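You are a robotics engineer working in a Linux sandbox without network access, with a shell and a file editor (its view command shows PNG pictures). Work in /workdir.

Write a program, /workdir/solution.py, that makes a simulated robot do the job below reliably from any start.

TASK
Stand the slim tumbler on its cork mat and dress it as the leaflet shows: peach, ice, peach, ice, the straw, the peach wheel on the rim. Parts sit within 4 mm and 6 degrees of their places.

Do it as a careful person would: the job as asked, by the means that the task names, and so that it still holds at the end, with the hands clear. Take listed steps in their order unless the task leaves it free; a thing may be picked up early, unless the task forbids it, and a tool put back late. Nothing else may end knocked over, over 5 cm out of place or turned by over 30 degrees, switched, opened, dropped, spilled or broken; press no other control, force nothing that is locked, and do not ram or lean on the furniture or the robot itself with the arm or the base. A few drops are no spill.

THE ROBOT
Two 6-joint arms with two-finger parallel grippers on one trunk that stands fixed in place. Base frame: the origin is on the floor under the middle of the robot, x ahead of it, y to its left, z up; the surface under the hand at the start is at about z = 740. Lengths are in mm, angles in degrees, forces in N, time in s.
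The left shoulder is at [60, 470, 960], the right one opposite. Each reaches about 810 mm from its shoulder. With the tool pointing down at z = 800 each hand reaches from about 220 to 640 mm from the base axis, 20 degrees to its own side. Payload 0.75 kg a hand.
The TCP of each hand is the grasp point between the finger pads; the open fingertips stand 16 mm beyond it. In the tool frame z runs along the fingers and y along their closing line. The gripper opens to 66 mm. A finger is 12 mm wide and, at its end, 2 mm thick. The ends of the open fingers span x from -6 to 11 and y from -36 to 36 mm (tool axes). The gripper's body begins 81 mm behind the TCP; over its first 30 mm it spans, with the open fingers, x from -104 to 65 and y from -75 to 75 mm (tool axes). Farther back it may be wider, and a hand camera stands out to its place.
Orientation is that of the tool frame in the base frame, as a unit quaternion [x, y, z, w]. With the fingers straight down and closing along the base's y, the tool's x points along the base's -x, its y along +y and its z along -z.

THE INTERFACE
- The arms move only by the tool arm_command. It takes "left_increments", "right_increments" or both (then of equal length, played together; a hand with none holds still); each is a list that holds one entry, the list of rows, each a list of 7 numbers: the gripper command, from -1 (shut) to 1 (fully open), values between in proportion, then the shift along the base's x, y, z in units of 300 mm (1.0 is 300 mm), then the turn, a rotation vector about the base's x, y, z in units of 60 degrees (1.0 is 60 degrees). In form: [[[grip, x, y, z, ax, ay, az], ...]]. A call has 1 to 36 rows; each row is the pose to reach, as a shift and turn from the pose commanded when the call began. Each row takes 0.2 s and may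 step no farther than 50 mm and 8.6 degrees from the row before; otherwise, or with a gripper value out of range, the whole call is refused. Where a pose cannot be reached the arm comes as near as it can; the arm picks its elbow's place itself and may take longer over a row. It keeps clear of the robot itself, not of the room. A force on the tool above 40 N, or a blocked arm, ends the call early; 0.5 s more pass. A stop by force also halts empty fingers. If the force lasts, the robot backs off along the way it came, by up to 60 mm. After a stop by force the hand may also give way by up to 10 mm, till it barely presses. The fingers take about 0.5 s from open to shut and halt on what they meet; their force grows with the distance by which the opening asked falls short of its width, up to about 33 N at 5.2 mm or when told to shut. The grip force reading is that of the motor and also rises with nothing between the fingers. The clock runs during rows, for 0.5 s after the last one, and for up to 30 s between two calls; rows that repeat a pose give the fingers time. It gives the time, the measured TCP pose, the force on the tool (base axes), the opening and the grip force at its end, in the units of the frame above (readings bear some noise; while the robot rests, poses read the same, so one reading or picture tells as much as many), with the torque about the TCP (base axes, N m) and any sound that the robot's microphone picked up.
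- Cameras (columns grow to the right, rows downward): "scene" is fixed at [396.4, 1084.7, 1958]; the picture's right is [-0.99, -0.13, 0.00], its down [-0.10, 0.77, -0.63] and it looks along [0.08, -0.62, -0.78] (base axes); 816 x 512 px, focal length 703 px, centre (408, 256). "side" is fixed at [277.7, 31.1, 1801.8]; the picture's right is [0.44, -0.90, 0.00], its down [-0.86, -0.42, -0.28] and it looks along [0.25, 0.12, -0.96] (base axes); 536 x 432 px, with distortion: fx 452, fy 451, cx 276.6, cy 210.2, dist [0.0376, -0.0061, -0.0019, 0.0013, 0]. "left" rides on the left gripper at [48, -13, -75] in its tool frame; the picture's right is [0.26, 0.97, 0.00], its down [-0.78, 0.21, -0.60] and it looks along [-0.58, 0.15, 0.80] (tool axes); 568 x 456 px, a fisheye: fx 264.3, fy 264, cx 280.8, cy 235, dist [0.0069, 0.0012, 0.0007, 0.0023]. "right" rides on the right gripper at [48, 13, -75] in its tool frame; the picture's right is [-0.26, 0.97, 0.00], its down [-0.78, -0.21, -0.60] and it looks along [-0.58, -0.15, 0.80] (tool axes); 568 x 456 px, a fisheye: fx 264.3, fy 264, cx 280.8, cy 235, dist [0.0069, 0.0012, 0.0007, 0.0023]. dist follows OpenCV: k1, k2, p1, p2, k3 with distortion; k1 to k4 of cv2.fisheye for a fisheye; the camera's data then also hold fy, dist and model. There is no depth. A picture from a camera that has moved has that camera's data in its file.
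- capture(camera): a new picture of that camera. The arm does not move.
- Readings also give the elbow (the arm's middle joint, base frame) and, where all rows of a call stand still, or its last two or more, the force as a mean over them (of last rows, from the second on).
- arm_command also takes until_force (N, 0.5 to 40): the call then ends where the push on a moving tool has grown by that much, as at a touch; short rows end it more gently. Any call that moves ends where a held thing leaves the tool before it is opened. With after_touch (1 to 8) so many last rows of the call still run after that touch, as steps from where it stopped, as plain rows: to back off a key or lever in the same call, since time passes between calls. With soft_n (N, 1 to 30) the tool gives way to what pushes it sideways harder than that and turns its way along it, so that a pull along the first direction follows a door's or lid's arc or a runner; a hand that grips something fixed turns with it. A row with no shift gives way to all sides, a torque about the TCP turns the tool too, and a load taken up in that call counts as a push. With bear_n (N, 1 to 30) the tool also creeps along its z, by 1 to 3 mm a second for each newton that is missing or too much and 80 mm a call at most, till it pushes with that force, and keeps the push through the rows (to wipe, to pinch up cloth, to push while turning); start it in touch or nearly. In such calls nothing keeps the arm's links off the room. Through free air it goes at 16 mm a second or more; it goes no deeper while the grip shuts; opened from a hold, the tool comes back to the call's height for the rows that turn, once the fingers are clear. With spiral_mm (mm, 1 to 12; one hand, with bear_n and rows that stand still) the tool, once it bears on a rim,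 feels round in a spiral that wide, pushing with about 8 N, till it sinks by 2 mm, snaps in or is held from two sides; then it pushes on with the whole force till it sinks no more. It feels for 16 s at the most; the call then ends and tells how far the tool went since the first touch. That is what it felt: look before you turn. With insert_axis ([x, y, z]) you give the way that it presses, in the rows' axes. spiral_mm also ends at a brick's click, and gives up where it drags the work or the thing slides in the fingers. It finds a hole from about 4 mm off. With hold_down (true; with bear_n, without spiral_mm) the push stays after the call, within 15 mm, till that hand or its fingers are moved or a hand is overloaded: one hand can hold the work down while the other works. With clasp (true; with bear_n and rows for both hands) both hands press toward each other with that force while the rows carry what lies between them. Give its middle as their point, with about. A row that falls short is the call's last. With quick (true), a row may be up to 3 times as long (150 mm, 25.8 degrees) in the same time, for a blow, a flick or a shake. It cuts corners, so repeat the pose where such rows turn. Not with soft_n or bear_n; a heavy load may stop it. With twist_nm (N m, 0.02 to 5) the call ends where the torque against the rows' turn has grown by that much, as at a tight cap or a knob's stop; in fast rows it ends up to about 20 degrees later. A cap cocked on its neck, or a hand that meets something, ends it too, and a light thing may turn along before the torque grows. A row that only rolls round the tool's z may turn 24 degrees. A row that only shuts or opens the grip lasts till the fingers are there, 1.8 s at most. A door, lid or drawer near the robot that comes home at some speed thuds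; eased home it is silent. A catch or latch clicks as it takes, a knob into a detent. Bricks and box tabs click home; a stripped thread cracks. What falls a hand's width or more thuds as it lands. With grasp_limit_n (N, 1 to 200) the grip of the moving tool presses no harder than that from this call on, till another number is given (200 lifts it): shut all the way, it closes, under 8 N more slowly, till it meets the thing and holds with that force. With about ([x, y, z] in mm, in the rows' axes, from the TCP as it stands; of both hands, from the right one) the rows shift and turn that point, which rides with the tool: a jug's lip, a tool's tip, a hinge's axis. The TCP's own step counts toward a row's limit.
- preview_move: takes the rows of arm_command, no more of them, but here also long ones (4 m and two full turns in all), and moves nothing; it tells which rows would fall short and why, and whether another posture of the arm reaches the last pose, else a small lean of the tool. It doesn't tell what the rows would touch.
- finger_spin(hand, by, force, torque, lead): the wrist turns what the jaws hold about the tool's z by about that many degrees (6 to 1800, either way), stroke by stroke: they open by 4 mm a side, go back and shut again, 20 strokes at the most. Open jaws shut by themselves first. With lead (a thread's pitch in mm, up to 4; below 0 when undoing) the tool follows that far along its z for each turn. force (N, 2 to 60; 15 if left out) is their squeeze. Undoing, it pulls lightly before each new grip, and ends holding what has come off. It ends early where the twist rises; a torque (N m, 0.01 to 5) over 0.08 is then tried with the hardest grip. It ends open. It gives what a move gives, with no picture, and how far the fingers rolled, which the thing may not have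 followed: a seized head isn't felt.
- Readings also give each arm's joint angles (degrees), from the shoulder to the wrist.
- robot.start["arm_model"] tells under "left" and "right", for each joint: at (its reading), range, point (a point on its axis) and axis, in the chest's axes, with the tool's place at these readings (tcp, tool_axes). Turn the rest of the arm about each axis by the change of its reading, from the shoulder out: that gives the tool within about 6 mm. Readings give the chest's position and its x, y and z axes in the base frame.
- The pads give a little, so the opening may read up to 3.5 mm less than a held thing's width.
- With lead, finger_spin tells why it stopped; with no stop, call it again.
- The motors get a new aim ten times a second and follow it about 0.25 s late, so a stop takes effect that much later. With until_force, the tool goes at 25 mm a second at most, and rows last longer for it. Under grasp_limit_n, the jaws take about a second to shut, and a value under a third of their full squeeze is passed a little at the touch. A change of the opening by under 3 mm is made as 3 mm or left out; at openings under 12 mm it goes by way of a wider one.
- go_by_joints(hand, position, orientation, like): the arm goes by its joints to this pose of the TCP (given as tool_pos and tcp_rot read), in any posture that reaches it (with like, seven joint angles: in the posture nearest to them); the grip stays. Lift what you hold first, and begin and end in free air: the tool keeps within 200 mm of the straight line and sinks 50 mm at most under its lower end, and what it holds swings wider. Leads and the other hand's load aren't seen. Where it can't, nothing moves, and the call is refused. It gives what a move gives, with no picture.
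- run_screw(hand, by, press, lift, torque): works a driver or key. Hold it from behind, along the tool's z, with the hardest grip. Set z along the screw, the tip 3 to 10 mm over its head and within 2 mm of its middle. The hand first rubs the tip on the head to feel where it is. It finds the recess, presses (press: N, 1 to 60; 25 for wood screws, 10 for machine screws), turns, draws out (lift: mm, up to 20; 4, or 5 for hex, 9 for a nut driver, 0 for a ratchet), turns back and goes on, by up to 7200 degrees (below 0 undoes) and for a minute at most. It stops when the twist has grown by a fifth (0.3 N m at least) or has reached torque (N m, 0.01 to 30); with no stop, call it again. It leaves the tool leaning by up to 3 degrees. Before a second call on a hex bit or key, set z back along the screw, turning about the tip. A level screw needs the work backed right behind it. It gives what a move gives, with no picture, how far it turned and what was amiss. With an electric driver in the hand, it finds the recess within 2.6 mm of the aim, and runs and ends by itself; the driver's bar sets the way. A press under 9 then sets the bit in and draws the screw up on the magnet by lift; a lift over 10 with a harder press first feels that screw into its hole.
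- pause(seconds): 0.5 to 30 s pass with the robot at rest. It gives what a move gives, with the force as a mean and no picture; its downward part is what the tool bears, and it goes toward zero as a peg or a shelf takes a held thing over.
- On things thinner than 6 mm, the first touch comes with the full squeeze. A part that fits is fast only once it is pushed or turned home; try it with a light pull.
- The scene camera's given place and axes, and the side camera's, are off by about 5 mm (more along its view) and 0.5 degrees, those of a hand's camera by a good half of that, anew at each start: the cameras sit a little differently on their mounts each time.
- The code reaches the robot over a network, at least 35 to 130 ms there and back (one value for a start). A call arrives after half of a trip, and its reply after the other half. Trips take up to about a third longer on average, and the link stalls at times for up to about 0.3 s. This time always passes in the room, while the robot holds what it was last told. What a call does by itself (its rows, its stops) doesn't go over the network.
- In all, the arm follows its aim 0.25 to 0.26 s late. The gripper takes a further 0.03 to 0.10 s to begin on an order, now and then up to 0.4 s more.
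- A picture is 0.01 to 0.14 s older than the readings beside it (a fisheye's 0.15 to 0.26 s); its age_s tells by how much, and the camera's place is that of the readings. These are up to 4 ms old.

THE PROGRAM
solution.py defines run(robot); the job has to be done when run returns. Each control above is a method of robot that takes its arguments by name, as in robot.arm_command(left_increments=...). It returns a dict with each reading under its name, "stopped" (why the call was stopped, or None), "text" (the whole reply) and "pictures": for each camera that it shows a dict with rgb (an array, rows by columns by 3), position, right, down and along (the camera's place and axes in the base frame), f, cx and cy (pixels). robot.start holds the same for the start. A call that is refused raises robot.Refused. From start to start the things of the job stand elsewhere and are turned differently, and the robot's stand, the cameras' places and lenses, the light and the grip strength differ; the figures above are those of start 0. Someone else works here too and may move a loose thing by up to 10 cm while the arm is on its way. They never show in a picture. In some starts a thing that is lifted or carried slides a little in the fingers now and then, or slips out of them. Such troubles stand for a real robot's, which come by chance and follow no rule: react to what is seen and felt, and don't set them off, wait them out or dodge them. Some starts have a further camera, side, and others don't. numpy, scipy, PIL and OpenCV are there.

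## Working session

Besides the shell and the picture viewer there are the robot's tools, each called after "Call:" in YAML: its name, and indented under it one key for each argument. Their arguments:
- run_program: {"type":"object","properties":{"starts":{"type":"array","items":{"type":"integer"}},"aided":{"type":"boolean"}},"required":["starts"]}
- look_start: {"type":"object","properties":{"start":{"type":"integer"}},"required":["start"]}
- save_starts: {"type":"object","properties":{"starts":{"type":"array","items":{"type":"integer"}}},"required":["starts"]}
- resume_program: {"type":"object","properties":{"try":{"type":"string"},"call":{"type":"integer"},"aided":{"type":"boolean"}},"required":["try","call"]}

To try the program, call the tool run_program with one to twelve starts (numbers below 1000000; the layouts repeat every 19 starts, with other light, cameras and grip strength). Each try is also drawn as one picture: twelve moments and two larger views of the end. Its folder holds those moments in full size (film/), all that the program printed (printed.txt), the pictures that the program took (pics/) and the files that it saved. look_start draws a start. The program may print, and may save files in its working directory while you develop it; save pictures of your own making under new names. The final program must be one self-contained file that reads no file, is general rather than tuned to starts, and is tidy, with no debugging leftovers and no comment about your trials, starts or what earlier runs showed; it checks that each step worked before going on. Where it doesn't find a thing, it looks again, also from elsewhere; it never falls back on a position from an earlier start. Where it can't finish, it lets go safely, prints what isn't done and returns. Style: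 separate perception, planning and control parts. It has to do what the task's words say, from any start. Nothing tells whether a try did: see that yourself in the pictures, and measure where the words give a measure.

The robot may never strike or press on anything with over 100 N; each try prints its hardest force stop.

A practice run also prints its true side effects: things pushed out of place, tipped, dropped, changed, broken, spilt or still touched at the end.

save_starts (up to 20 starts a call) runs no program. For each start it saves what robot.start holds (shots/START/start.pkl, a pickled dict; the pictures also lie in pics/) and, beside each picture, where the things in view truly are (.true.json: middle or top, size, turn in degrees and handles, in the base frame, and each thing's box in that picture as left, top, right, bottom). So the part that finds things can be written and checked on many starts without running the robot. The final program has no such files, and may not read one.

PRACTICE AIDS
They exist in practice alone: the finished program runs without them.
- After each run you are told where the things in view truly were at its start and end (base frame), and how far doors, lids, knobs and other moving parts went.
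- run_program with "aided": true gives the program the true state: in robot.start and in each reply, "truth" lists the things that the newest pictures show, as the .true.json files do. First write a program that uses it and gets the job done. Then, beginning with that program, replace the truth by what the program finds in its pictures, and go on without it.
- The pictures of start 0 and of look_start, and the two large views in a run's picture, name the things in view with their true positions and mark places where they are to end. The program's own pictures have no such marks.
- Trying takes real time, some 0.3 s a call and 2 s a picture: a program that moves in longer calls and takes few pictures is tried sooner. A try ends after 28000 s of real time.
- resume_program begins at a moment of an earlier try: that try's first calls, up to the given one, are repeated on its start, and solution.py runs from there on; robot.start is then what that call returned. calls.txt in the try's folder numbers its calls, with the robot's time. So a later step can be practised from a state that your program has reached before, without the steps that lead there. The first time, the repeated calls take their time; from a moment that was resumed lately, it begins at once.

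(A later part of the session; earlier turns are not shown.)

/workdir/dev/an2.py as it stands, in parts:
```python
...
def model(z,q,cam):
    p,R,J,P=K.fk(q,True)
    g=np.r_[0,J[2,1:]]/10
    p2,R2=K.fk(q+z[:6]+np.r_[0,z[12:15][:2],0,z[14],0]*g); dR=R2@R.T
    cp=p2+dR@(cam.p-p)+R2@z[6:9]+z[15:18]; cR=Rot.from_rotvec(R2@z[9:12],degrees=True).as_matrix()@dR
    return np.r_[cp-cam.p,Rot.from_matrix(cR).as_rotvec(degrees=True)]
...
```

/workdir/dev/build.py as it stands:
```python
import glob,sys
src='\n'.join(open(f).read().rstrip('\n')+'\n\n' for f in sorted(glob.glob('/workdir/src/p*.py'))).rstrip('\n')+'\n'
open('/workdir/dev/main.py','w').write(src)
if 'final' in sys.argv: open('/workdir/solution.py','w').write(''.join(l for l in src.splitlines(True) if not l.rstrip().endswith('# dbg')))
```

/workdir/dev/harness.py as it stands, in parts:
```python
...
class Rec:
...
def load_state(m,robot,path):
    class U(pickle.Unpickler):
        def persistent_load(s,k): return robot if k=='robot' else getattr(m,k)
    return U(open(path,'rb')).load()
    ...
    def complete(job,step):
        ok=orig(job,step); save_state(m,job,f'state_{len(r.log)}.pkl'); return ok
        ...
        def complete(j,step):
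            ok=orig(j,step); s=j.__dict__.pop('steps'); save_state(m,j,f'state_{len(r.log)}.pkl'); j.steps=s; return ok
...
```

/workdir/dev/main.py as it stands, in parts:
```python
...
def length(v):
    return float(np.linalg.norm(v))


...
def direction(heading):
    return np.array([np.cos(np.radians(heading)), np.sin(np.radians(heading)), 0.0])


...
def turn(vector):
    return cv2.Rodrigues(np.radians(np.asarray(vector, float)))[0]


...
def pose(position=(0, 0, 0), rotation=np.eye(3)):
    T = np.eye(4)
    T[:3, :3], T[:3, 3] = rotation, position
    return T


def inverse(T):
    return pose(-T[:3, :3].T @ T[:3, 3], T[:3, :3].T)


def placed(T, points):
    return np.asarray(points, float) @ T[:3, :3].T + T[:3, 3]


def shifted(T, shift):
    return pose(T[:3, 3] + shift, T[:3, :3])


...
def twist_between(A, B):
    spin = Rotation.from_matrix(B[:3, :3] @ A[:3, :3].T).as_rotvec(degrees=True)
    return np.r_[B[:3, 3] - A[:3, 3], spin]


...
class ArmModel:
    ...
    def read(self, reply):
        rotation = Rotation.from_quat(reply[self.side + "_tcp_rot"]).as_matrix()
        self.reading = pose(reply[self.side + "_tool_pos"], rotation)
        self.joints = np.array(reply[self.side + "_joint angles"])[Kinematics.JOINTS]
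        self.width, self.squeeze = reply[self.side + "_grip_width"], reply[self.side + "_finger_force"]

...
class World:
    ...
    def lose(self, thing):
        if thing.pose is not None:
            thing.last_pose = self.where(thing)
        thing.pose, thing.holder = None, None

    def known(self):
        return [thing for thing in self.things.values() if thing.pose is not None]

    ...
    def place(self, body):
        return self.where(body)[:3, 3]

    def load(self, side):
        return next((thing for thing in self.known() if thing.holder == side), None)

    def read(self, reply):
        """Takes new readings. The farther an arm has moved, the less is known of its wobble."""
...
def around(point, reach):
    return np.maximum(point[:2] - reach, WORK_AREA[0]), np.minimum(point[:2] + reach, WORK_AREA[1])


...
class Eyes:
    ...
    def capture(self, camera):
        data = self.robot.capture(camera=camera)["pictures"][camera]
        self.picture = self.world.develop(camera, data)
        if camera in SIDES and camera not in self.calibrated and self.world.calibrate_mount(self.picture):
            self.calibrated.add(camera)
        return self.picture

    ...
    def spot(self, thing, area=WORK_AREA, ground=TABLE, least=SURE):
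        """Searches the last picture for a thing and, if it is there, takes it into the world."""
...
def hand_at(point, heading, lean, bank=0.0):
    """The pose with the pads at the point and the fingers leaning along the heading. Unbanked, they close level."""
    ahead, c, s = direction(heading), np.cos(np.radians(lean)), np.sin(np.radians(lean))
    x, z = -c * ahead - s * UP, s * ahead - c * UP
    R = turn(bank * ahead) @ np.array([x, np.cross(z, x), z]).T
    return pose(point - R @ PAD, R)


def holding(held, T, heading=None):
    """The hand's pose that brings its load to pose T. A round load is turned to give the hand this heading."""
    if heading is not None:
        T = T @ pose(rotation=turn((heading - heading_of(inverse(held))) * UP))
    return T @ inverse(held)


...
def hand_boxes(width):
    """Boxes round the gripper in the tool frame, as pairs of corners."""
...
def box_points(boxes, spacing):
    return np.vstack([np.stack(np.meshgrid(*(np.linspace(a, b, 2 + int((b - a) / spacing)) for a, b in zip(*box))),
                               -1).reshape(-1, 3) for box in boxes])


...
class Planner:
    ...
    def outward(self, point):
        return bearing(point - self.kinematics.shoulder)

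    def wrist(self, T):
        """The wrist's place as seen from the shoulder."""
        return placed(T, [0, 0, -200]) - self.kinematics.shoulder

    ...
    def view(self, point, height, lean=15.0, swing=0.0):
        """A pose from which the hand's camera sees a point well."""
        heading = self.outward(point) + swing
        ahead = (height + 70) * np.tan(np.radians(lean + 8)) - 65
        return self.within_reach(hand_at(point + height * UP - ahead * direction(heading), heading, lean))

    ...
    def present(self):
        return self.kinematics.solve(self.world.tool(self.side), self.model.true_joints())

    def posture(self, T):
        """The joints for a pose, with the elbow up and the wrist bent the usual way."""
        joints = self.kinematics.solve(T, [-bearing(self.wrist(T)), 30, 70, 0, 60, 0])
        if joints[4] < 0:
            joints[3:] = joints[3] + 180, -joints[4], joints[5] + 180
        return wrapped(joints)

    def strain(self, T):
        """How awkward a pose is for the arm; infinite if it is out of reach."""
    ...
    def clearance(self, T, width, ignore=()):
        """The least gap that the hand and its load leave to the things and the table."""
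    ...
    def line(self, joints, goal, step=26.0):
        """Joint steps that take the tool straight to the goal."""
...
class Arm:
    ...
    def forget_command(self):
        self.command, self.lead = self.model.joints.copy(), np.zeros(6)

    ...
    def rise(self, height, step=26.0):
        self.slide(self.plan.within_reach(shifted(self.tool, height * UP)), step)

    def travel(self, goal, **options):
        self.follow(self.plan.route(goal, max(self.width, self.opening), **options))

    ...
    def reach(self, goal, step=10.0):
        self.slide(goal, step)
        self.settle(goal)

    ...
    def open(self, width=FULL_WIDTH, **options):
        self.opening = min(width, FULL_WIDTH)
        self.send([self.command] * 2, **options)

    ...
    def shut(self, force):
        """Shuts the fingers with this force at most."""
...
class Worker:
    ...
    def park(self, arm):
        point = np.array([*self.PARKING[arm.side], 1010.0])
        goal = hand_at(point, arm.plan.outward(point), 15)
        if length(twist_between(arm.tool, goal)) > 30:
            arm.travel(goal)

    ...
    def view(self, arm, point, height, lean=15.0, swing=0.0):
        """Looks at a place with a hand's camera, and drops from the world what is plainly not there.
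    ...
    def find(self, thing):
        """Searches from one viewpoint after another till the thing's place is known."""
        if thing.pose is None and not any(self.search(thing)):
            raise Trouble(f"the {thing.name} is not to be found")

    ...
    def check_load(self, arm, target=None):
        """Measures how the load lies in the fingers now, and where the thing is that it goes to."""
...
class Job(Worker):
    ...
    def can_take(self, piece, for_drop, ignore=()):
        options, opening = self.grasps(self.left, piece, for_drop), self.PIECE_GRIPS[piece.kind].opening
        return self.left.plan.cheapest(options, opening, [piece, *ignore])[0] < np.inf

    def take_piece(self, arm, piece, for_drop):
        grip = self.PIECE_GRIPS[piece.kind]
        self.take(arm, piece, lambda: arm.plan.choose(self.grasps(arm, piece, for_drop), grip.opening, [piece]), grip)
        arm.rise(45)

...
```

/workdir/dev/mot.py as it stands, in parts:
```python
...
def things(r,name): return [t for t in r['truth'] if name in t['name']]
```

```bash
cd /workdir && head -30 dev/x_creep.py; echo ----; head -30 dev/x_ice.py; echo ----; cat dev/ices.py | head -30; echo ----; cat dev/harness.py; for d in runs/0[1-6]*; do f=$d/main_used.py; [ -f $f ] && echo "$(basename $d | cut -c1-3) $(grep -o 'ICE: Grip([^)]*)' $f | head -1)"; done | uniq | awk '{k=$0; sub(/^[0-9]+ /,"",k); if(k!=p) print; p=k}'
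```

```text
import sys; sys.path.insert(0,'/workdir/dev')
import harness, numpy as np
def prep(m,job):
    def tr(j,tag):
        r=j.robot.capture(camera='left'); T={t['name']:t for t in r['truth']}
        s=T.get('striped straw'); g=T.get('slim sugared tumbler')
        if s and g: print(tag,np.subtract(s['centre'],g['centre']),'tilt',s['tilt'],'yaw',s['yaw'],{k:v for k,v in s.items() if k not in('name','centre','tilt','yaw','box','size')} if tag=='held' else '')
    def rel(j):
        arm=j.left; tr(j,'held'); print('est',j.place(j.straw)-j.place(j.glass),m.angle_between(j.where(j.straw)[:3,2],m.UP))
        arm.open(14); tr(j,'open14'); tr(j,'open14')
        j.world.lose(j.straw); arm.open(30); tr(j,'open30')
        for k in range(5): j.robot.pause(seconds=2**k); tr(j,'wait')
        raise harness.Stop
    m.Job.release_straw=rel
def run(robot):
    import main as m
    old=m.Job.release_straw
    try: harness.run(robot,harness.resumer('/workdir/runs/053_start9/state_237.pkl',6,7,prep))
    finally: m.Job.release_straw=old
----
import sys; sys.path.insert(0,'/workdir/dev')
import harness, numpy as np
def entry(r):
    import main as m
    from main import UP,hand_at,bearing,Grip,Trouble,shifted,pose,wrapped
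    J=harness.load_state(m,r,STATE); arm=J.left; ice=J.things['ice 2']
    def tr():
        T=r.capture(camera='left')['truth']; p=arm.tool[:3,3]
        return min([t for t in T if 'ice block' in t['name']],key=lambda t:np.linalg.norm((p-t['centre'])[:2]))
    for h,f,rel in TRIALS:
        try:
            J.find(ice); t0=tr()
            def choose():
                T=J.where(ice); y=bearing(T[:3,0]); y+=90*round(wrapped(t0['yaw']+rel-y)/90)
                return arm.plan.choose([(abs(l-18)/3,hand_at(T[:3,3]+h*UP,y,l)) for l in range(0,40,6)],48,[ice])
            J.take(arm,ice,choose,Grip(f,48,33,16-h)); low=arm.tool; w=arm.width
            try:
                arm.rise(45); t1=tr(); a=arm.tool
                arm.slide(shifted(a,np.array([-60,-40,40]))); arm.slide(a); t2=tr()
                print('RES',h,f,rel,'w',w,arm.width,'tilt',t1['tilt'],t2['tilt'],'off',(m.placed(arm.tool,m.PAD)-t2['centre']).round(1))
                arm.slide(shifted(low,1.0*UP),10.)
            except Trouble as e: print('RES',h,f,rel,'w',w,'SLIP')
            arm.open(48); J.world.lose(ice); arm.rise(50)
        except Trouble as e: print('RES',h,f,rel,e); J.world.lose(ice)
STATE='/workdir/runs/022_start2/state_169.pkl'
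TRIALS=[(0,12,90),(3,12,90),(0,6,90),(-3,12,90),(3,20,90),(7,20,90),(0,12,270),(3,12,270),(0,12,0),(3,12,0),(0,12,180),(3,12,180),(0,20,90),(0,20,180)]
def run(robot): harness.run(robot,entry)
----
from replay import *
from scipy.spatial.transform import Rotation as Rot
for run in sys.argv[1:]:
    st,log=pickle.load(open(folder(run)+'/log.pkl','rb')); tr=None
    for k,(n,kw,r) in enumerate(log):
        if n=='capture': tr=r.get('truth')
        elif kw.get('grasp_limit_n') and 'left_increments' in kw and tr and not isinstance(r,tuple):
            p=np.array(r['left_tool_pos']); ic=[t for t in tr if 'ice block' in t['name'] and np.linalg.norm(p-t['centre'])<45]
            if not ic: continue
            R=Rot.from_quat(r['left_tcp_rot']).as_matrix(); h=np.degrees(np.arctan2(R[1,1],R[0,1]))-90
            nxt=[x[2] for x in log[k+1:k+5] if x[0]!='capture']; stop=any(x['stopped'] for x in nxt)
            after=[x[2]['truth'] for x in log[k+1:k+6] if x[0]=='capture'][0]; a=min([t for t in after if 'ice block' in t['name']],key=lambda t:np.linalg.norm((p-t['centre'])[:2]))
            print(run,k+1,ic[0]['centre'],ic[0]['size'],'t',ic[0]['tilt'],'rel heading',round((h-ic[0]['yaw']+180)%360-180),'lean',round(np.degrees(np.arccos(-R[2,2]))),'lim',kw['grasp_limit_n'],'w',nxt[0]['left_grip_width'],'ff',nxt[0]['left_finger_force'],'SLIP' if stop else f"ok t{a['tilt']}")
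----
import sys, pickle, shutil, traceback, time, numpy as np, builtins
np.set_printoptions(precision=1,suppress=True,linewidth=190)
QUIET=False
class Stop(BaseException): pass
class Rec:
    def __init__(s,robot): s.r=robot; s.start=robot.start; s.Refused=robot.Refused; s.log=[]
    def __getattr__(s,name):
        def call(**kw):
            try: rep=getattr(s.r,name)(**kw)
            except s.Refused as e: s.log.append((name,kw,('refused',str(e)))); raise
            s.log.append((name,kw,rep))
            if rep.get('stopped'): print('  STOP',rep['stopped'])
            return rep
        return call
def run(robot,entry=None):
    shutil.copy('/workdir/dev/main.py','main_used.py')
    import main
    r=Rec(robot); pr=builtins.print; t0=time.process_time()
    dbg=open('dbg.txt','w')
    def p(*a,**k):
        pr(f'[{len(r.log)}]',*a,file=dbg,flush=True)
        if not QUIET and 'staged.' not in str(a[0]) and str(a[0]).startswith(('Try','Not','slid')): pr(f'[{len(r.log)}]',*a,**k)
    main.print=p
    try: (entry or main.run)(r)
    except Stop: pass
    except Exception: traceback.print_exc(limit=-3,file=sys.stdout)
    finally:
        pr('calls',len(r.log),'pics',sum(l[0]=='capture' for l in r.log),'cpu',round(time.process_time()-t0))
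        pickle.dump((r.start,r.log),open('log.pkl','wb'))

KINDS='MAT GLASS BOARD PAN STAND PEACH ICE WHEEL STRAW'.split()
def save_state(m,job,path):
    class P(pickle.Pickler):
        def persistent_id(s,o):
            if o is job.robot: return 'robot'
            if isinstance(o,m.Kind):
                for k in KINDS:
                    if o is getattr(m,k): return k
    pic=job.eyes.picture; job.eyes.picture=None
    P(open(path,'wb')).dump(job); job.eyes.picture=pic
def load_state(m,robot,path):
    class U(pickle.Unpickler):
        def persistent_load(s,k): return robot if k=='robot' else getattr(m,k)
    return U(open(path,'rb')).load()
def with_states(r):
    import main as m
    orig=m.Job.complete
    def complete(job,step):
        ok=orig(job,step); save_state(m,job,f'state_{len(r.log)}.pkl'); return ok
    m.Job.complete=complete
    try: m.run(r)
    finally: m.Job.complete=orig
def resumer(path,first,last=99,prep=None):
    def entry(r):
        import main as m
        job=load_state(m,r,path); open('resume.txt','w').write(repr((path,first,last)))
        steps=job.steps; job.steps=lambda:steps()[first:last]
        if prep: prep(m,job)
        orig=m.Job.complete
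        def complete(j,step):
            ok=orig(j,step); s=j.__dict__.pop('steps'); save_state(m,j,f'state_{len(r.log)}.pkl'); j.steps=s; return ok
        m.Job.complete=complete
        try: job.run()
        finally: m.Job.complete=orig
    return entry
021 ICE: Grip(6, 52, ICE_SIDE, 9)
022 ICE: Grip(6, 48, ICE_SIDE, 9)
024 ICE: Grip(12, 48, ICE_SIDE, 18)
053 ICE: Grip(48, ICE_SIDE, 18, force=12)
```

```bash
cd /workdir && grep -h RES runs/02[2-6]*/printed.txt runs/02[2-6]*/dbg.txt 2>/dev/null | sort -u | head -30; cd dev; python ices.py $(ls ../runs | grep -E '^(02[1-9]|0[3-9][0-9]|10[0-9])_' | while read d; do [ -f ../runs/$d/log.pkl ] && echo $d; done) 2>&1 | tee ../tmp/ices.txt | grep -c . ; grep -c SLIP ../tmp/ices.txt; grep SLIP ../tmp/ices.txt | cut -c1-170; tail -3 ../tmp/ices.txt
```

```text
RES -3 12 90 w 31.7 31.7 tilt 10 9 off [10.8  0.1 -4.5]
RES 0 12 0 w 30.4 30.4 tilt 4 4 off [ 6.6 -0.5 -3.4]
RES 0 12 180 the ice 2 is not where it was
RES 0 12 270 no pose is in reach and clear
RES 0 12 90 w 30.7 30.7 tilt 4 4 off [10.6  5.1 -2.4]
RES 0 20 180 the ice 2 is not where it was
RES 0 20 90 w 31.5 31.5 tilt 8 7 off [ 5.2 -1.1 -3.1]
RES 0 6 90 w 31.7 31.7 tilt 8 8 off [ 8.8 -0.3 -2.5]
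RES 3 12 0 w 30.7 30.7 tilt 5 4 off [6.  0.9 2. ]
RES 3 12 180 the ice 2 is not where it was
RES 3 12 270 no pose is in reach and clear
RES 3 12 90 w 30.0 SLIP
RES 3 20 90 w 30.4 SLIP
RES 7 20 90 w 29.6 SLIP
8
0
    a=str(run).split('/'); return glob.glob(f'/workdir/runs/{int(a[0]):03d}_'+(f'start{a[1]}' if len(a)>1 else '*'))[0]
                                                             ~~~^^^^^^
ValueError: invalid literal for int() with base 10: '021_start2'
```

```bash
cd /workdir/dev; cat > ices2.py <<'EOF'
"""each ice grip in the logged runs: how it was taken and how it lay at each later picture"""
import sys,pickle,glob,numpy as np
from scipy.spatial.transform import Rotation as Rot
from multiprocessing import Pool
def one(d):
    out=[]
    try: st,log=pickle.load(open(d+'/log.pkl','rb'))
    except Exception: return out
    tr=None
    for k,(n,kw,r) in enumerate(log):
        if n=='capture': tr=r.get('truth')
        elif kw.get('grasp_limit_n',200)<100 and 'left_increments' in kw and tr and not isinstance(r,tuple):
            p=np.array(r['left_tool_pos']); ic=[t for t in tr if 'ice block' in t['name'] and np.linalg.norm(p-t['centre'])<45]
            if not ic: continue
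            R=Rot.from_quat(r['left_tcp_rot']).as_matrix(); h=np.degrees(np.arctan2(R[1,1],R[0,1]))-90
            ws=[];stop='';ts=[];last=r
            for x in log[k+1:k+60]:
                if isinstance(x[2],tuple): continue
                if x[0]=='capture':
                    a=[t for t in x[2].get('truth') or [] if 'ice block' in t['name'] and np.linalg.norm(np.subtract(last['left_tool_pos'],t['centre']))<45]
                    if a: ts.append(a[0]['tilt'])
                    continue
                if x[2]['stopped']: stop='SLIP '+x[2]['stopped'][:18]; break
                if 'left_increments' in x[1] and x[1]['left_increments'][0][0][0]>-1: break
                last=x[2]; ws.append(x[2]['left_grip_width'])
            out.append(f"{d[-11:]} {k+1} t{ic[0]['tilt']} rel{round((h-ic[0]['yaw']+180)%360-180)} lean{round(np.degrees(np.arccos(-R[2,2])))} lim{kw['grasp_limit_n']} w{ws[2:3]}->{ws[-1:]} tilts{ts} {stop}")
    return out
if __name__=='__main__':
    ds=[d for d in sorted(glob.glob('/workdir/runs/*')) if int(d.split('/')[-1][:3])>=int(sys.argv[1])]
    with Pool(4) as P:
        for o in P.map(one,ds):
            for l in o: print(l)
EOF
timeout 550 python ices2.py 24 > ../tmp/ices.txt; grep -c . ../tmp/ices.txt; grep SLIP ../tmp/ices.txt | cut -c1-170; tail -50 ../tmp/ices.txt | cut -c1-120
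```

```text
215
072_start57 97 t7 rel-179 lean21 lim12 w[]->[30.4] tilts[3] SLIP stopped in row 8 (
/095_start7 249 t7 rel95 lean16 lim12 w[31.5]->[31.3] tilts[9, 7, 6, 6] SLIP stopped in row 4 (
/092_start4 331 t98 rel-160 lean18 lim12 w[29.8]->[29.8] tilts[96, 98, 98, 98, 98] 
/092_start6 130 t7 rel88 lean19 lim12 w[31.7]->[31.7] tilts[8] 
/092_start6 151 t7 rel88 lean19 lim12 w[31.6]->[31.6] tilts[8, 6, 6, 7, 7] 
/093_start6 24 t87 rel-2 lean17 lim12 w[31.5]->[31.5] tilts[97, 96, 97, 97, 97] 
094_start16 131 t7 rel-177 lean21 lim12 w[30.4]->[30.4] tilts[2] 
094_start16 161 t99 rel20 lean20 lim12 w[30.4]->[30.4] tilts[99, 96, 96, 96, 96] 
094_start17 209 t7 rel-175 lean19 lim12 w[30.4]->[30.4] tilts[3] 
094_start17 243 t7 rel-1 lean17 lim12 w[30.4]->[30.4] tilts[5, 3, 3, 3, 4] 
094_start17 341 t7 rel-177 lean17 lim12 w[30.4]->[30.4] tilts[3] 
094_start17 376 t99 rel-65 lean19 lim12 w[31.5]->[31.5] tilts[98, 96, 96, 96, 96] 
/094_start2 200 t7 rel-170 lean19 lim12 w[30.4]->[30.4] tilts[3] 
/094_start2 229 t99 rel25 lean12 lim12 w[30.0]->[30.0] tilts[101, 97, 97, 97, 97] 
/094_start2 313 t7 rel95 lean17 lim12 w[31.5]->[31.5] tilts[8] 
/094_start2 341 t99 rel-62 lean18 lim12 w[31.5]->[31.5] tilts[98, 95, 95, 95, 95] 
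094_start27 138 t7 rel166 lean32 lim12 w[30.7]->[30.7] tilts[5] 
094_start27 166 t170 rel-94 lean32 lim12 w[31.6]->[31.6] tilts[170, 170, 171, 171, 172] 
094_start27 274 t7 rel86 lean21 lim12 w[31.3]->[31.3] tilts[9] 
094_start27 298 t7 rel85 lean20 lim12 w[31.6]->[31.6] tilts[8, 7, 7, 7, 7] 
/094_start3 144 t7 rel-3 lean17 lim12 w[30.6]->[30.6] tilts[4] 
/094_start3 179 t98 rel-4 lean36 lim12 w[31.3]->[31.3] tilts[85, 83, 83, 83, 83] 
/094_start3 289 t7 rel89 lean21 lim12 w[31.7]->[31.7] tilts[9] 
/094_start3 316 t170 rel-90 lean20 lim12 w[31.7]->[31.7] tilts[169, 173, 174, 174, 173] 
/094_start5 113 t7 rel-179 lean20 lim12 w[30.4]->[30.4] tilts[4] 
/094_start5 138 t170 rel91 lean16 lim12 w[31.5]->[31.5] tilts[173, 174, 173, 173, 173] 
/094_start5 236 t7 rel179 lean19 lim12 w[30.4]->[30.4] tilts[2] 
/094_start5 263 t7 rel-103 lean15 lim12 w[31.5]->[31.5] tilts[9, 7, 8, 7, 7] 
/094_start9 137 t7 rel-177 lean18 lim12 w[30.4]->[30.4] tilts[5] 
/094_start9 170 t7 rel92 lean19 lim12 w[31.7]->[31.7] tilts[9, 5, 6, 6, 6] 
/094_start9 262 t7 rel-175 lean29 lim12 w[30.6]->[30.6] tilts[4] 
095_start10 100 t7 rel-179 lean17 lim12 w[30.4]->[30.4] tilts[4, 4, 5, 5, 4] 
095_start10 174 t7 rel88 lean19 lim12 w[31.5]->[31.5] tilts[9, 6, 6, 7, 7] 
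095_start11 80 t7 rel-172 lean19 lim12 w[30.4]->[30.4] tilts[3, 1, 2, 1, 1] 
095_start11 160 t7 rel95 lean17 lim12 w[31.7]->[31.7] tilts[10, 6, 6, 7, 6] 
095_start15 92 t7 rel-174 lean19 lim12 w[30.4]->[30.4] tilts[3, 3, 3, 3, 3] 
095_start15 159 t7 rel-177 lean16 lim12 w[30.4]->[30.4] tilts[4, 5, 5, 5, 4] 
/095_start7 157 t7 rel-173 lean17 lim12 w[30.4]->[30.4] tilts[4, 2, 2, 2, 2] 
/095_start7 249 t7 rel95 lean16 lim12 w[31.5]->[31.3] tilts[9, 7, 6, 6] SLIP stopped in row 4 (
/095_start8 88 t7 rel166 lean30 lim12 w[30.4]->[30.4] tilts[4, 4, 4, 3, 3] 
/095_start8 171 t7 rel90 lean20 lim12 w[31.7]->[31.7] tilts[9, 8, 8, 8, 8] 
098_start82 97 t7 rel87 lean19 lim12 w[31.6]->[31.6] tilts[9, 6, 7, 7, 7] 
098_start82 179 t7 rel87 lean19 lim12 w[31.6]->[31.6] tilts[8, 6, 6, 6, 6] 
098_start92 219 t7 rel-177 lean22 lim12 w[30.2]->[30.2] tilts[4, 5, 4, 5, 4] 
098_start92 297 t7 rel92 lean19 lim12 w[31.7]->[31.7] tilts[10, 10, 10, 10, 11] 
098_start93 102 t7 rel-174 lean19 lim12 w[29.9]->[29.9] tilts[4, 4, 5, 5, 5] 
098_start93 191 t7 rel-177 lean17 lim12 w[30.2]->[30.2] tilts[4, 2, 3, 3, 3] 
100_start93 18 t7 rel-177 lean17 lim12 w[30.6]->[30.6] tilts[2, 3, 3, 3, 2] 
104_start94 106 t7 rel-176 lean18 lim12 w[30.2]->[30.2] tilts[4, 0, 1, 1, 1] 
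104_start94 189 t7 rel91 lean20 lim12 w[31.7]->[31.7] tilts[10, 8, 7, 7, 7] 
104_start99 144 t7 rel-176 lean18 lim12 w[30.2]->[30.2] tilts[3, 2, 2, 2, 2] 
104_start99 246 t7 rel95 lean18 lim12 w[31.5]->[31.5] tilts[8, 8, 7, 7, 7] 
```

```bash
cd /workdir; grep -n "^PAD" src/*.py; cat > dev/far2.py <<'EOF'
import sys,glob,itertools,numpy as np
sys.path.insert(0,'/workdir/dev'); import main as m, harness
m.print=lambda *a,**k:None
job=harness.load_state(m,None,'/workdir/runs/104_start94/state_88.pkl'); W=job.world; plan=job.left.plan
piece=W.things['ice 1']; print({t.name:job.place(t).round() for t in W.known()}, plan.kinematics.shoulder)
for yaw in (90,105,120,135,150,165):
    row=''
    for r in range(700,790,5):
        p=plan.kinematics.shoulder*[1,1,0]+r*m.direction(11.5)+757*m.UP
        piece.pose=m.pose(p,m.turn(yaw*m.UP)); row+='+' if job.can_take(piece,False) else '.'
    print(yaw,row)
EOF
python dev/build.py; python dev/far2.py; sed -n '140,175p' runs/101_start94/calls.txt | cut -c1-150; ls runs/101_start94/pics | grep png | tail -14 | tr '\n' ' '
```

```text
src/p2_perception.py:51:PAD = np.array([3.0, 0.0, 12.0])    # where the fingers touch what they hold, in the tool frame
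{'mat': array([580., 239., 752.]), 'glass': array([579., 239., 906.]), 'board': array([433.,  80., 750.]), 'pan': array([567., 615., 752.]), 'stand': array([ 491., -109.,  764.]), 'peach 2': array([405., 134., 765.]), 'wheel': array([435.,  29., 786.])} [ 60.1 470.  960. ]
90 ++................
105 ++................
120 ++................
135 ++................
150 ++................
165 ++................
140 173.1 s arm_command
141 174.5 s arm_command
142 174.6 s capture
143 179.2 s arm_command
144 179.3 s capture
145 180.7 s arm_command
146 183.7 s arm_command
147 183.9 s capture
148 187.3 s arm_command
149 187.4 s capture
150 192.5 s arm_command
151 192.6 s capture
152 196.6 s arm_command
153 196.7 s capture
154 199.3 s arm_command
155 199.4 s capture
156 202.8 s arm_command
157 202.9 s capture
158 207.9 s arm_command
159 208.0 s capture
160 212.6 s arm_command
161 215.3 s arm_command
162 216.3 s arm_command
140_left.png 143_left.png 145_left.png 153_left.png 160_left.png 167_left.png 170_left.png 173_left.png 175_left.png 178_left.png 180_left.png 182_left.png 185_left.png 187_left.png 
```

```bash
cd /workdir; cat > dev/far3.py <<'EOF'
import sys,glob,itertools,numpy as np
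sys.path.insert(0,'/workdir/dev'); import main as m, harness
m.print=lambda *a,**k:None
np.set_printoptions(precision=0,suppress=True)
job=harness.load_state(m,None,'/workdir/runs/104_start94/state_88.pkl'); W=job.world; plan=job.left.plan
piece=W.things['ice 1']; print(plan.kinematics.limits)
for r in (705,737,760):
  for h in (756,763):
    p=plan.kinematics.shoulder*[1,1,0]+r*m.direction(11.5)+h*m.UP
    for lean in range(30,67,6):
        T=m.hand_at(p,11.5,lean); b=m.placed(T,m.box_points(m.hand_boxes(48),1e3)); k=b[:,2].argmin()
        print(r,h,lean,'reach',round(m.length(plan.wrist(T))),'q',plan.posture(T),'strain',np.round(plan.strain(T),1),np.round(plan.strain(m.shifted(T,60*m.UP)),1),'gap',round(plan.clearance(T,48,[piece]),1),m.placed(m.inverse(T),b[k]))
EOF
python dev/far3.py
```

```text
[[-175.  175.]
 [-104.   70.]
 [   2.  178.]
 [-175.  175.]
 [-105.  126.]
 [-175.  175.]]
705 756 30 reach 602 q [-12.  74.  24.   0.  52.  -0.] strain inf inf gap 9.3 [ 9. 24. 16.]
705 756 36 reach 584 q [-11.  66.  42.   0.  35.  -0.] strain inf 7.1 gap 9.0 [ 9. 24. 16.]
705 756 42 reach 567 q [-11.  63.  52.   0.  23.  -0.] strain inf 3.4 gap 8.8 [ 9. 24. 16.]
705 756 48 reach 553 q [-11.  61.  59.   0.  11.  -0.] strain inf 6.5 gap 8.7 [ 9. 24. 16.]
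705 756 54 reach 541 q [-11.  60.  65.   0.   1.  -0.] strain inf inf gap 8.5 [ 66. -28. -62.]
705 756 60 reach 532 q [ -11.   61.   69. -180.    9.  180.] strain inf inf gap -1.6 [ 66. -28. -62.]
705 756 66 reach 525 q [ -11.   62.   71. -180.   19.  180.] strain inf inf gap -11.5 [ 66. -28. -62.]
705 763 30 reach 602 q [-12.  73.  24.   0.  52.  -0.] strain inf inf gap 16.3 [ 9. 24. 16.]
705 763 36 reach 583 q [-11.  66.  42.   0.  36.  -0.] strain inf 7.2 gap 16.0 [ 9. 24. 16.]
705 763 42 reach 567 q [-11.  62.  53.   0.  23.  -0.] strain inf 3.1 gap 15.8 [ 9. 24. 16.]
705 763 48 reach 552 q [-11.  60.  60.   0.  12.  -0.] strain inf 6.2 gap 15.7 [ 9. 24. 16.]
705 763 54 reach 540 q [-11.  60.  65.   0.   1.  -0.] strain inf inf gap 15.5 [ 66. -28. -62.]
705 763 60 reach 530 q [ -11.   60.   69. -180.    9.  180.] strain inf inf gap 5.4 [ 66. -28. -62.]
705 763 66 reach 524 q [ -11.   61.   72. -180.   18.  180.] strain inf inf gap -4.5 [ 66. -28. -62.]
737 756 30 reach 634 q [-12.  79.  15.   0.  56.  -0.] strain inf inf gap 9.3 [ 9. 24. 16.]
737 756 36 reach 616 q [-12.  78.  18.   0.  48.  -0.] strain inf inf gap 9.0 [ 9. 24. 16.]
737 756 42 reach 599 q [-12.  75.  28.   0.  35.  -0.] strain inf inf gap 8.8 [ 9. 24. 16.]
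737 756 48 reach 585 q [-11.  70.  42.   0.  21.  -0.] strain inf inf gap 8.7 [ 9. 24. 16.]
737 756 54 reach 572 q [-11.  68.  49.   0.   9.  -0.] strain inf 11.3 gap 8.5 [ 66. -28. -62.]
737 756 60 reach 563 q [-11.  67.  54. 180.   2. 180.] strain inf inf gap -1.6 [ 66. -28. -62.]
737 756 66 reach 557 q [ -11.   68.   58. -180.   11.  180.] strain inf inf gap -11.5 [ 66. -28. -62.]
737 763 30 reach 634 q [-12.  78.  15.   0.  57.  -0.] strain inf inf gap 16.3 [ 9. 24. 16.]
737 763 36 reach 615 q [-12.  78.  17.   0.  49.  -0.] strain inf inf gap 16.0 [ 9. 24. 16.]
737 763 42 reach 599 q [-12.  74.  29.   0.  36.  -0.] strain inf inf gap 15.8 [ 9. 24. 16.]
737 763 48 reach 584 q [-11.  69.  42.   0.  21.  -0.] strain inf 8.5 gap 15.7 [ 9. 24. 16.]
737 763 54 reach 572 q [-11.  67.  50.   0.  10.  -0.] strain inf 10.9 gap 15.5 [ 66. -28. -62.]
737 763 60 reach 562 q [-11.  66.  55. 180.   1. 180.] strain inf inf gap 5.4 [ 66. -28. -62.]
737 763 66 reach 555 q [ -11.   67.   58. -180.   11.  180.] strain inf inf gap -4.5 [ 66. -28. -62.]
760 756 30 reach 657 q [-12.  79.  13.   0.  57.  -0.] strain inf inf gap 9.3 [ 9. 24. 16.]
760 756 36 reach 639 q [-12.  79.  15.   0.  49.  -0.] strain inf inf gap 9.0 [ 9. 24. 16.]
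760 756 42 reach 622 q [-12.  78.  21.   0.  39.  -0.] strain inf inf gap 8.8 [ 9. 24. 16.]
760 756 48 reach 607 q [-12.  84.  13.   0.  36.  -0.] strain inf inf gap 8.7 [ 9. 24. 16.]
760 756 54 reach 595 q [-11.  76.  33.   0.  18.  -0.] strain inf inf gap 8.5 [ 66. -28. -62.]
760 756 60 reach 586 q [-11.  74.  41.   0.   6.  -0.] strain inf inf gap -1.6 [ 66. -28. -62.]
760 756 66 reach 579 q [-11.  73.  45. 180.   5. 180.] strain inf inf gap -11.5 [ 66. -28. -62.]
760 763 30 reach 657 q [-12.  79.  13.   0.  58.  -0.] strain inf inf gap 16.3 [ 9. 24. 16.]
760 763 36 reach 638 q [-12.  79.  15.   0.  50.  -0.] strain inf inf gap 16.0 [ 9. 24. 16.]
760 763 42 reach 622 q [-12.  78.  20.   0.  40.  -0.] strain inf inf gap 15.8 [ 9. 24. 16.]
760 763 48 reach 607 q [-12.  83.  13.   0.  36.  -0.] strain inf inf gap 15.7 [ 9. 24. 16.]
760 763 54 reach 594 q [-11.  75.  33.   0.  18.  -0.] strain inf inf gap 15.5 [ 66. -28. -62.]
760 763 60 reach 585 q [-11.  72.  42.   0.   6.  -0.] strain inf inf gap 5.4 [ 66. -28. -62.]
760 763 66 reach 578 q [-11.  72.  46. 180.   4. 180.] strain inf inf gap -4.5 [ 66. -28. -62.]
```

```bash
cd /workdir; cat > dev/x_low.py <<'EOF'
"""lets an ice block go in mid-carry at several heights and prints how far it gets"""
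import harness, numpy as np
def entry(r):
    import main as m
    job=m.Job(r); arm=job.left; job.complete(job.survey); job.complete(job.stand_glass)
    piece=job.things['ice 1']; job.find(piece); job.find(job.things['ice 2'])
    def ices():
        return np.array([t['centre'] for t in r.capture(camera='scene')['truth'] if t['name']=='ice block'])
    other=job.place(job.things['ice 2'])
    for k,h in enumerate([25,45,205,25,45,205,25,45,205]):
        try:
            job.find(piece); job.take_piece(arm,piece,False); job.check_load(arm)
            p=np.array([440,470,757.+h]); T=m.holding(piece.pose,m.pose(p),arm.plan.outward(p))
            arm.travel(m.shifted(T,[0,60,0]))
            path=arm.plan.line(arm.plan.present(),m.shifted(T,[0,-90,0]),26.)
            q0=arm.command; fw=arm.model.kinematics.forward; s=fw(arm.plan.present())[0]
            rows=[[-1 if i<1 else 0.5,*map(float,m.twist_between(s,fw(q)[0])/([300]*3+[60]*3))] for i,q in enumerate(path)]
            rep=r.arm_command(left_increments=[rows+rows[-1:]*6]); job.world.read(rep); arm.forget_command(); arm.opening=49.5
            job.world.lose(piece); arm.rise(80); job.park(arm)
            I=ices(); e=I[np.linalg.norm(I-other,axis=1).argmax()]
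            print('RES',h,(e-p)[:2].round(),round(np.linalg.norm((e-p)[:2])),flush=True)
            piece.last_pose=m.pose(e); job.view(arm,e*1.,200); job.eyes.spot(piece,m.around(e*1.,60))
        except m.Trouble as t: print('RES',h,t); break
EOF
cat > solution.py <<'EOF'
import sys; sys.path.insert(0,'/workdir/dev')
import harness, x_low
def run(robot): harness.run(robot,x_low.entry)
EOF
```

```text
(no output)
```

Call:
run_program:
  starts: [18,4]
  aided: true

```text
start 18: the program ran to its end; ended at 452 s after 300 calls; force stops 0; side effects: none; picture: runs/109_start18/film.png
truly, at the start (base frame, mm): rimmed cork mat middle [580.0, 237.0, 745.0], turned -85.0 degrees; slim sugared tumbler middle [715.0, 357.0, 820.0], turned -101.0 degrees; peach piece middle [406.0, 132.0, 764.0], turned -76.0 degrees; ice block middle [571.0, 639.0, 760.0], turned -93.0 degrees; peach piece middle [458.0, 89.0, 764.0], turned -96.0 degrees; ice block middle [559.0, 580.0, 760.0], turned -107.0 degrees; peach wheel middle [435.0, 28.0, 786.0], turned -88.0 degrees; striped straw middle [494.0, -111.0, 841.0], turned -79.0 degrees; garnish board middle [434.0, 78.0, 761.0], turned -88.0 degrees; wooden straw stand middle [491.0, -110.0, 765.0], turned -79.0 degrees; steel ice pan middle [567.0, 610.0, 746.0], turned -101.0 degrees
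truly, at the end (base frame, mm): rimmed cork mat middle [580.0, 237.0, 745.0], turned -85.0 degrees; slim sugared tumbler middle [581.0, 237.0, 825.0], turned -116.0 degrees; peach piece middle [406.0, 132.0, 764.0], turned -76.0 degrees; ice block middle [571.0, 639.0, 760.0], turned -93.0 degrees; peach piece middle [458.0, 89.0, 764.0], turned -96.0 degrees; ice block middle [492.0, 551.0, 755.0], turned -99.0 degrees; peach wheel middle [435.0, 28.0, 786.0], turned -88.0 degrees; striped straw middle [494.0, -111.0, 841.0], turned -79.0 degrees; steel ice pan middle [568.0, 611.0, 746.0], turned -101.0 degrees; peach cube middle [349.0, -548.0, 753.0], turned -105.0 degrees; cocktail cherry middle [396.0, -561.0, 753.0], turned -78.0 degrees; wooden straw stand middle [491.0, -110.0, 765.0], turned -79.0 degrees; square fruit dish middle [366.0, -579.0, 746.0], turned -105.0 degrees; peach cube middle [384.0, -609.0, 753.0], turned -87.0 degrees
[41] Trying again, as the glass is not in the middle of its mat.
RES 25 [ 3. 37.] 37
RES 45 [32. 45.] 55
RES 205 [43. 56.] 71
RES 25 [-2. 34.] 34
RES 45 [-15.  20.] 25
RES 205 [-17.  33.] 37
RES 25 [-11.  33.] 35
RES 45 [-7. 51.] 51
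RES 205 [52. 81.] 96
calls 300 pics 86 cpu 28

start 4: the program ran to its end; ended at 441 s after 313 calls; force stops 0; side effects: none; picture: runs/109_start4/film.png
truly, at the start (base frame, mm): rimmed cork mat middle [574.0, 240.0, 745.0], turned -114.0 degrees; slim sugared tumbler middle [684.0, 384.0, 820.0], turned -123.0 degrees; peach piece middle [458.0, 144.0, 764.0], turned -99.0 degrees; ice block middle [592.0, 536.0, 760.0], turned -95.0 degrees; peach piece middle [489.0, 84.0, 764.0], turned -119.0 degrees; ice block middle [578.0, 479.0, 760.0], turned -109.0 degrees; peach wheel middle [444.0, 37.0, 786.0], turned -111.0 degrees; striped straw middle [574.0, -179.0, 841.0], turned -74.0 degrees; garnish board middle [462.0, 84.0, 761.0], turned -111.0 degrees; wooden straw stand middle [571.0, -178.0, 765.0], turned -74.0 degrees; steel ice pan middle [587.0, 508.0, 746.0], turned -103.0 degrees
truly, at the end (base frame, mm): rimmed cork mat middle [574.0, 240.0, 745.0], turned -114.0 degrees; slim sugared tumbler middle [574.0, 240.0, 825.0], turned -140.0 degrees; peach piece middle [458.0, 144.0, 764.0], turned -99.0 degrees; ice block middle [592.0, 536.0, 760.0], turned -95.0 degrees; peach piece middle [489.0, 84.0, 764.0], turned -119.0 degrees; ice block middle [507.0, 421.0, 755.0], turned 153.0 degrees; peach wheel middle [444.0, 37.0, 786.0], turned -111.0 degrees; striped straw middle [574.0, -179.0, 841.0], turned -74.0 degrees; steel ice pan middle [587.0, 508.0, 746.0], turned -103.0 degrees; peach cube middle [349.0, -548.0, 753.0], turned -105.0 degrees; cocktail cherry middle [396.0, -561.0, 753.0], turned -78.0 degrees; wooden straw stand middle [571.0, -178.0, 765.0], turned -74.0 degrees; square fruit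 dish middle [366.0, -579.0, 746.0], turned -105.0 degrees; peach cube middle [384.0, -609.0, 753.0], turned -87.0 degrees; garnish board middle [462.0, 84.0, 761.0], turned -111.0 degrees
[53] Trying again, as the glass is not in the middle of its mat.
RES 25 [-1. 50.] 50
RES 45 [20. 28.] 34
RES 205 [-34. -34.] 48
RES 25 [-2. 11.] 11
RES 45 [-12.  70.] 71
RES 205 [-86. -39.] 94
RES 25 [-16. -15.] 22
RES 45 [-20.  23.] 30
RES 205 [ 67. -49.] 83
calls 313 pics 86 cpu 29
```

```bash
cd /workdir; cat > dev/x_pip.py <<'EOF'
"""shuts the fingers on the rounded edge of an ice block that lies on the table and prints how far it shoots"""
import harness, numpy as np
def entry(r):
    import main as m
    job=m.Job(r); arm=job.left; job.complete(job.survey); job.complete(job.stand_glass)
    piece=job.things['ice 1']; job.find(piece); job.find(job.things['ice 2'])
    other=job.place(job.things['ice 2'])
    def ice(cam='scene'):
        I=np.array([t['centre'] for t in r.capture(camera=cam)['truth'] if t['name']=='ice block'])
        return I[np.linalg.norm(I-other,axis=1).argmax()]*1.
    for d,F in [(13,12),(13,5),(16,12),(16,5),(19,12),(19,5),(15,12),(15,5),(17,12),(17,5)]:
        try:
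            job.find(piece); job.take_piece(arm,piece,False); job.check_load(arm)
            p=np.array([420,410,757.5]); h=arm.plan.outward(p); T=m.holding(piece.pose,m.pose(p),h)
            arm.travel(m.shifted(T,20*m.UP)); arm.reach(T,6.); arm.open(46)
            arm.reach(m.shifted(T,-d*m.direction(h)),5.); a=ice('left')
            arm.shut(F); r.pause(seconds=1); w=arm.width
            arm.open(46); job.world.lose(piece); arm.rise(80); job.park(arm); e=ice()
            print('RES d',d,'F',F,'w',w,(e-a)[:2].round(),round(np.linalg.norm((e-a)[:2])),flush=True)
            piece.last_pose=m.pose(e); job.view(arm,e,200); job.eyes.spot(piece,m.around(e,60))
        except m.Trouble as t: print('RES',d,F,t); break
EOF
sed -i 's/x_low/x_pip/g' solution.py
```

```text
(no output)
```

Call:
run_program:
  starts: [18,0]
  aided: true

```text
start 18: the program ran to its end; ended at 559 s after 382 calls; force stops 0; side effects: none; picture: runs/110_start18/film.png
truly, at the start (base frame, mm): rimmed cork mat middle [580.0, 237.0, 745.0], turned -85.0 degrees; slim sugared tumbler middle [715.0, 357.0, 820.0], turned -101.0 degrees; peach piece middle [406.0, 132.0, 764.0], turned -76.0 degrees; ice block middle [571.0, 639.0, 760.0], turned -93.0 degrees; peach piece middle [458.0, 89.0, 764.0], turned -96.0 degrees; ice block middle [559.0, 580.0, 760.0], turned -107.0 degrees; peach wheel middle [435.0, 28.0, 786.0], turned -88.0 degrees; striped straw middle [494.0, -111.0, 841.0], turned -79.0 degrees; garnish board middle [434.0, 78.0, 761.0], turned -88.0 degrees; wooden straw stand middle [491.0, -110.0, 765.0], turned -79.0 degrees; steel ice pan middle [567.0, 610.0, 746.0], turned -101.0 degrees
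truly, at the end (base frame, mm): rimmed cork mat middle [580.0, 237.0, 745.0], turned -85.0 degrees; slim sugared tumbler middle [580.0, 237.0, 825.0], turned -116.0 degrees; peach piece middle [406.0, 132.0, 764.0], turned -76.0 degrees; ice block middle [571.0, 639.0, 760.0], turned -93.0 degrees; peach piece middle [458.0, 89.0, 764.0], turned -96.0 degrees; ice block middle [429.0, 409.0, 756.0], turned -14.0 degrees; peach wheel middle [435.0, 28.0, 786.0], turned -88.0 degrees; striped straw middle [494.0, -111.0, 841.0], turned -79.0 degrees; steel ice pan middle [567.0, 610.0, 746.0], turned -101.0 degrees; peach cube middle [349.0, -548.0, 753.0], turned -105.0 degrees; cocktail cherry middle [396.0, -561.0, 753.0], turned -78.0 degrees; wooden straw stand middle [491.0, -110.0, 765.0], turned -79.0 degrees; square fruit dish middle [366.0, -579.0, 746.0], turned -105.0 degrees; peach cube middle [384.0, -609.0, 753.0], turned -87.0 degrees; garnish board middle [434.0, 78.0, 761.0], turned -88.0 degrees
RES d 13 F 12 w 0.0 [ 28. -24.] 37
RES d 13 F 5 w 0.0 [11.  4.] 12
RES d 16 F 12 w 0.0 [ 7. -8.] 11
RES d 16 F 5 w 0.0 [ 6. -1.] 6
RES d 19 F 12 w 0.0 [ 3. -5.] 6
RES d 19 F 5 w 0.0 [4. 0.] 4
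RES d 15 F 12 w 0.0 [ 37. -18.] 41
RES d 15 F 5 w 0.0 [15. -1.] 15
RES d 17 F 12 w 0.0 [5. 0.] 5
RES d 17 F 5 w 0.0 [6. 2.] 6
calls 382 pics 93 cpu 27

start 0: the program ran to its end; ended at 536 s after 393 calls; force stops 0; side effects: none; picture: runs/110_start0/film.png
truly, at the start (base frame, mm): rimmed cork mat middle [588.0, 239.0, 745.0], turned -75.0 degrees; slim sugared tumbler middle [538.0, 382.0, 820.0], turned -92.0 degrees; peach piece middle [418.0, 125.0, 764.0], turned -91.0 degrees; ice block middle [678.0, 501.0, 760.0], turned -112.0 degrees; peach piece middle [456.0, 69.0, 764.0], turned -111.0 degrees; ice block middle [647.0, 450.0, 760.0], turned -126.0 degrees; peach wheel middle [418.0, 17.0, 786.0], turned -103.0 degrees; striped straw middle [611.0, -86.0, 841.0], turned -90.0 degrees; garnish board middle [430.0, 65.0, 761.0], turned -103.0 degrees
truly, at the end (base frame, mm): rimmed cork mat middle [588.0, 239.0, 745.0], turned -75.0 degrees; slim sugared tumbler middle [588.0, 238.0, 825.0], turned -105.0 degrees; peach piece middle [418.0, 125.0, 764.0], turned -91.0 degrees; ice block middle [678.0, 501.0, 760.0], turned -112.0 degrees; peach piece middle [456.0, 69.0, 764.0], turned -111.0 degrees; ice block middle [430.0, 404.0, 756.0], turned 52.0 degrees; peach wheel middle [418.0, 17.0, 786.0], turned -103.0 degrees; striped straw middle [611.0, -86.0, 841.0], turned -90.0 degrees; peach cube middle [349.0, -549.0, 753.0], turned -105.0 degrees; cocktail cherry middle [396.0, -561.0, 753.0], turned -78.0 degrees; steel ice pan middle [665.0, 475.0, 746.0], turned -120.0 degrees; square fruit dish middle [366.0, -579.0, 746.0], turned -105.0 degrees; peach cube middle [383.0, -609.0, 753.0], turned -87.0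 degrees; garnish board middle [430.0, 65.0, 761.0], turned -103.0 degrees; wooden straw stand middle [609.0, -84.0, 765.0], turned -90.0 degrees
RES d 13 F 12 w 0.0 [25.  2.] 25
RES d 13 F 5 w 30.9 [2. 0.] 2
RES d 16 F 12 w 0.0 [13.  5.] 14
RES d 16 F 5 w 0.0 [5. 4.] 6
RES d 19 F 12 w 0.0 [ 5. -7.] 9
RES d 19 F 5 w 0.0 [5. 4.] 6
RES d 15 F 12 w 0.0 [ 8. -3.] 9
RES d 15 F 5 w 0.0 [12. -2.] 12
RES d 17 F 12 w 0.0 [25.  6.] 26
RES d 17 F 5 w 0.0 [11. -6.] 13
calls 393 pics 93 cpu 26
```

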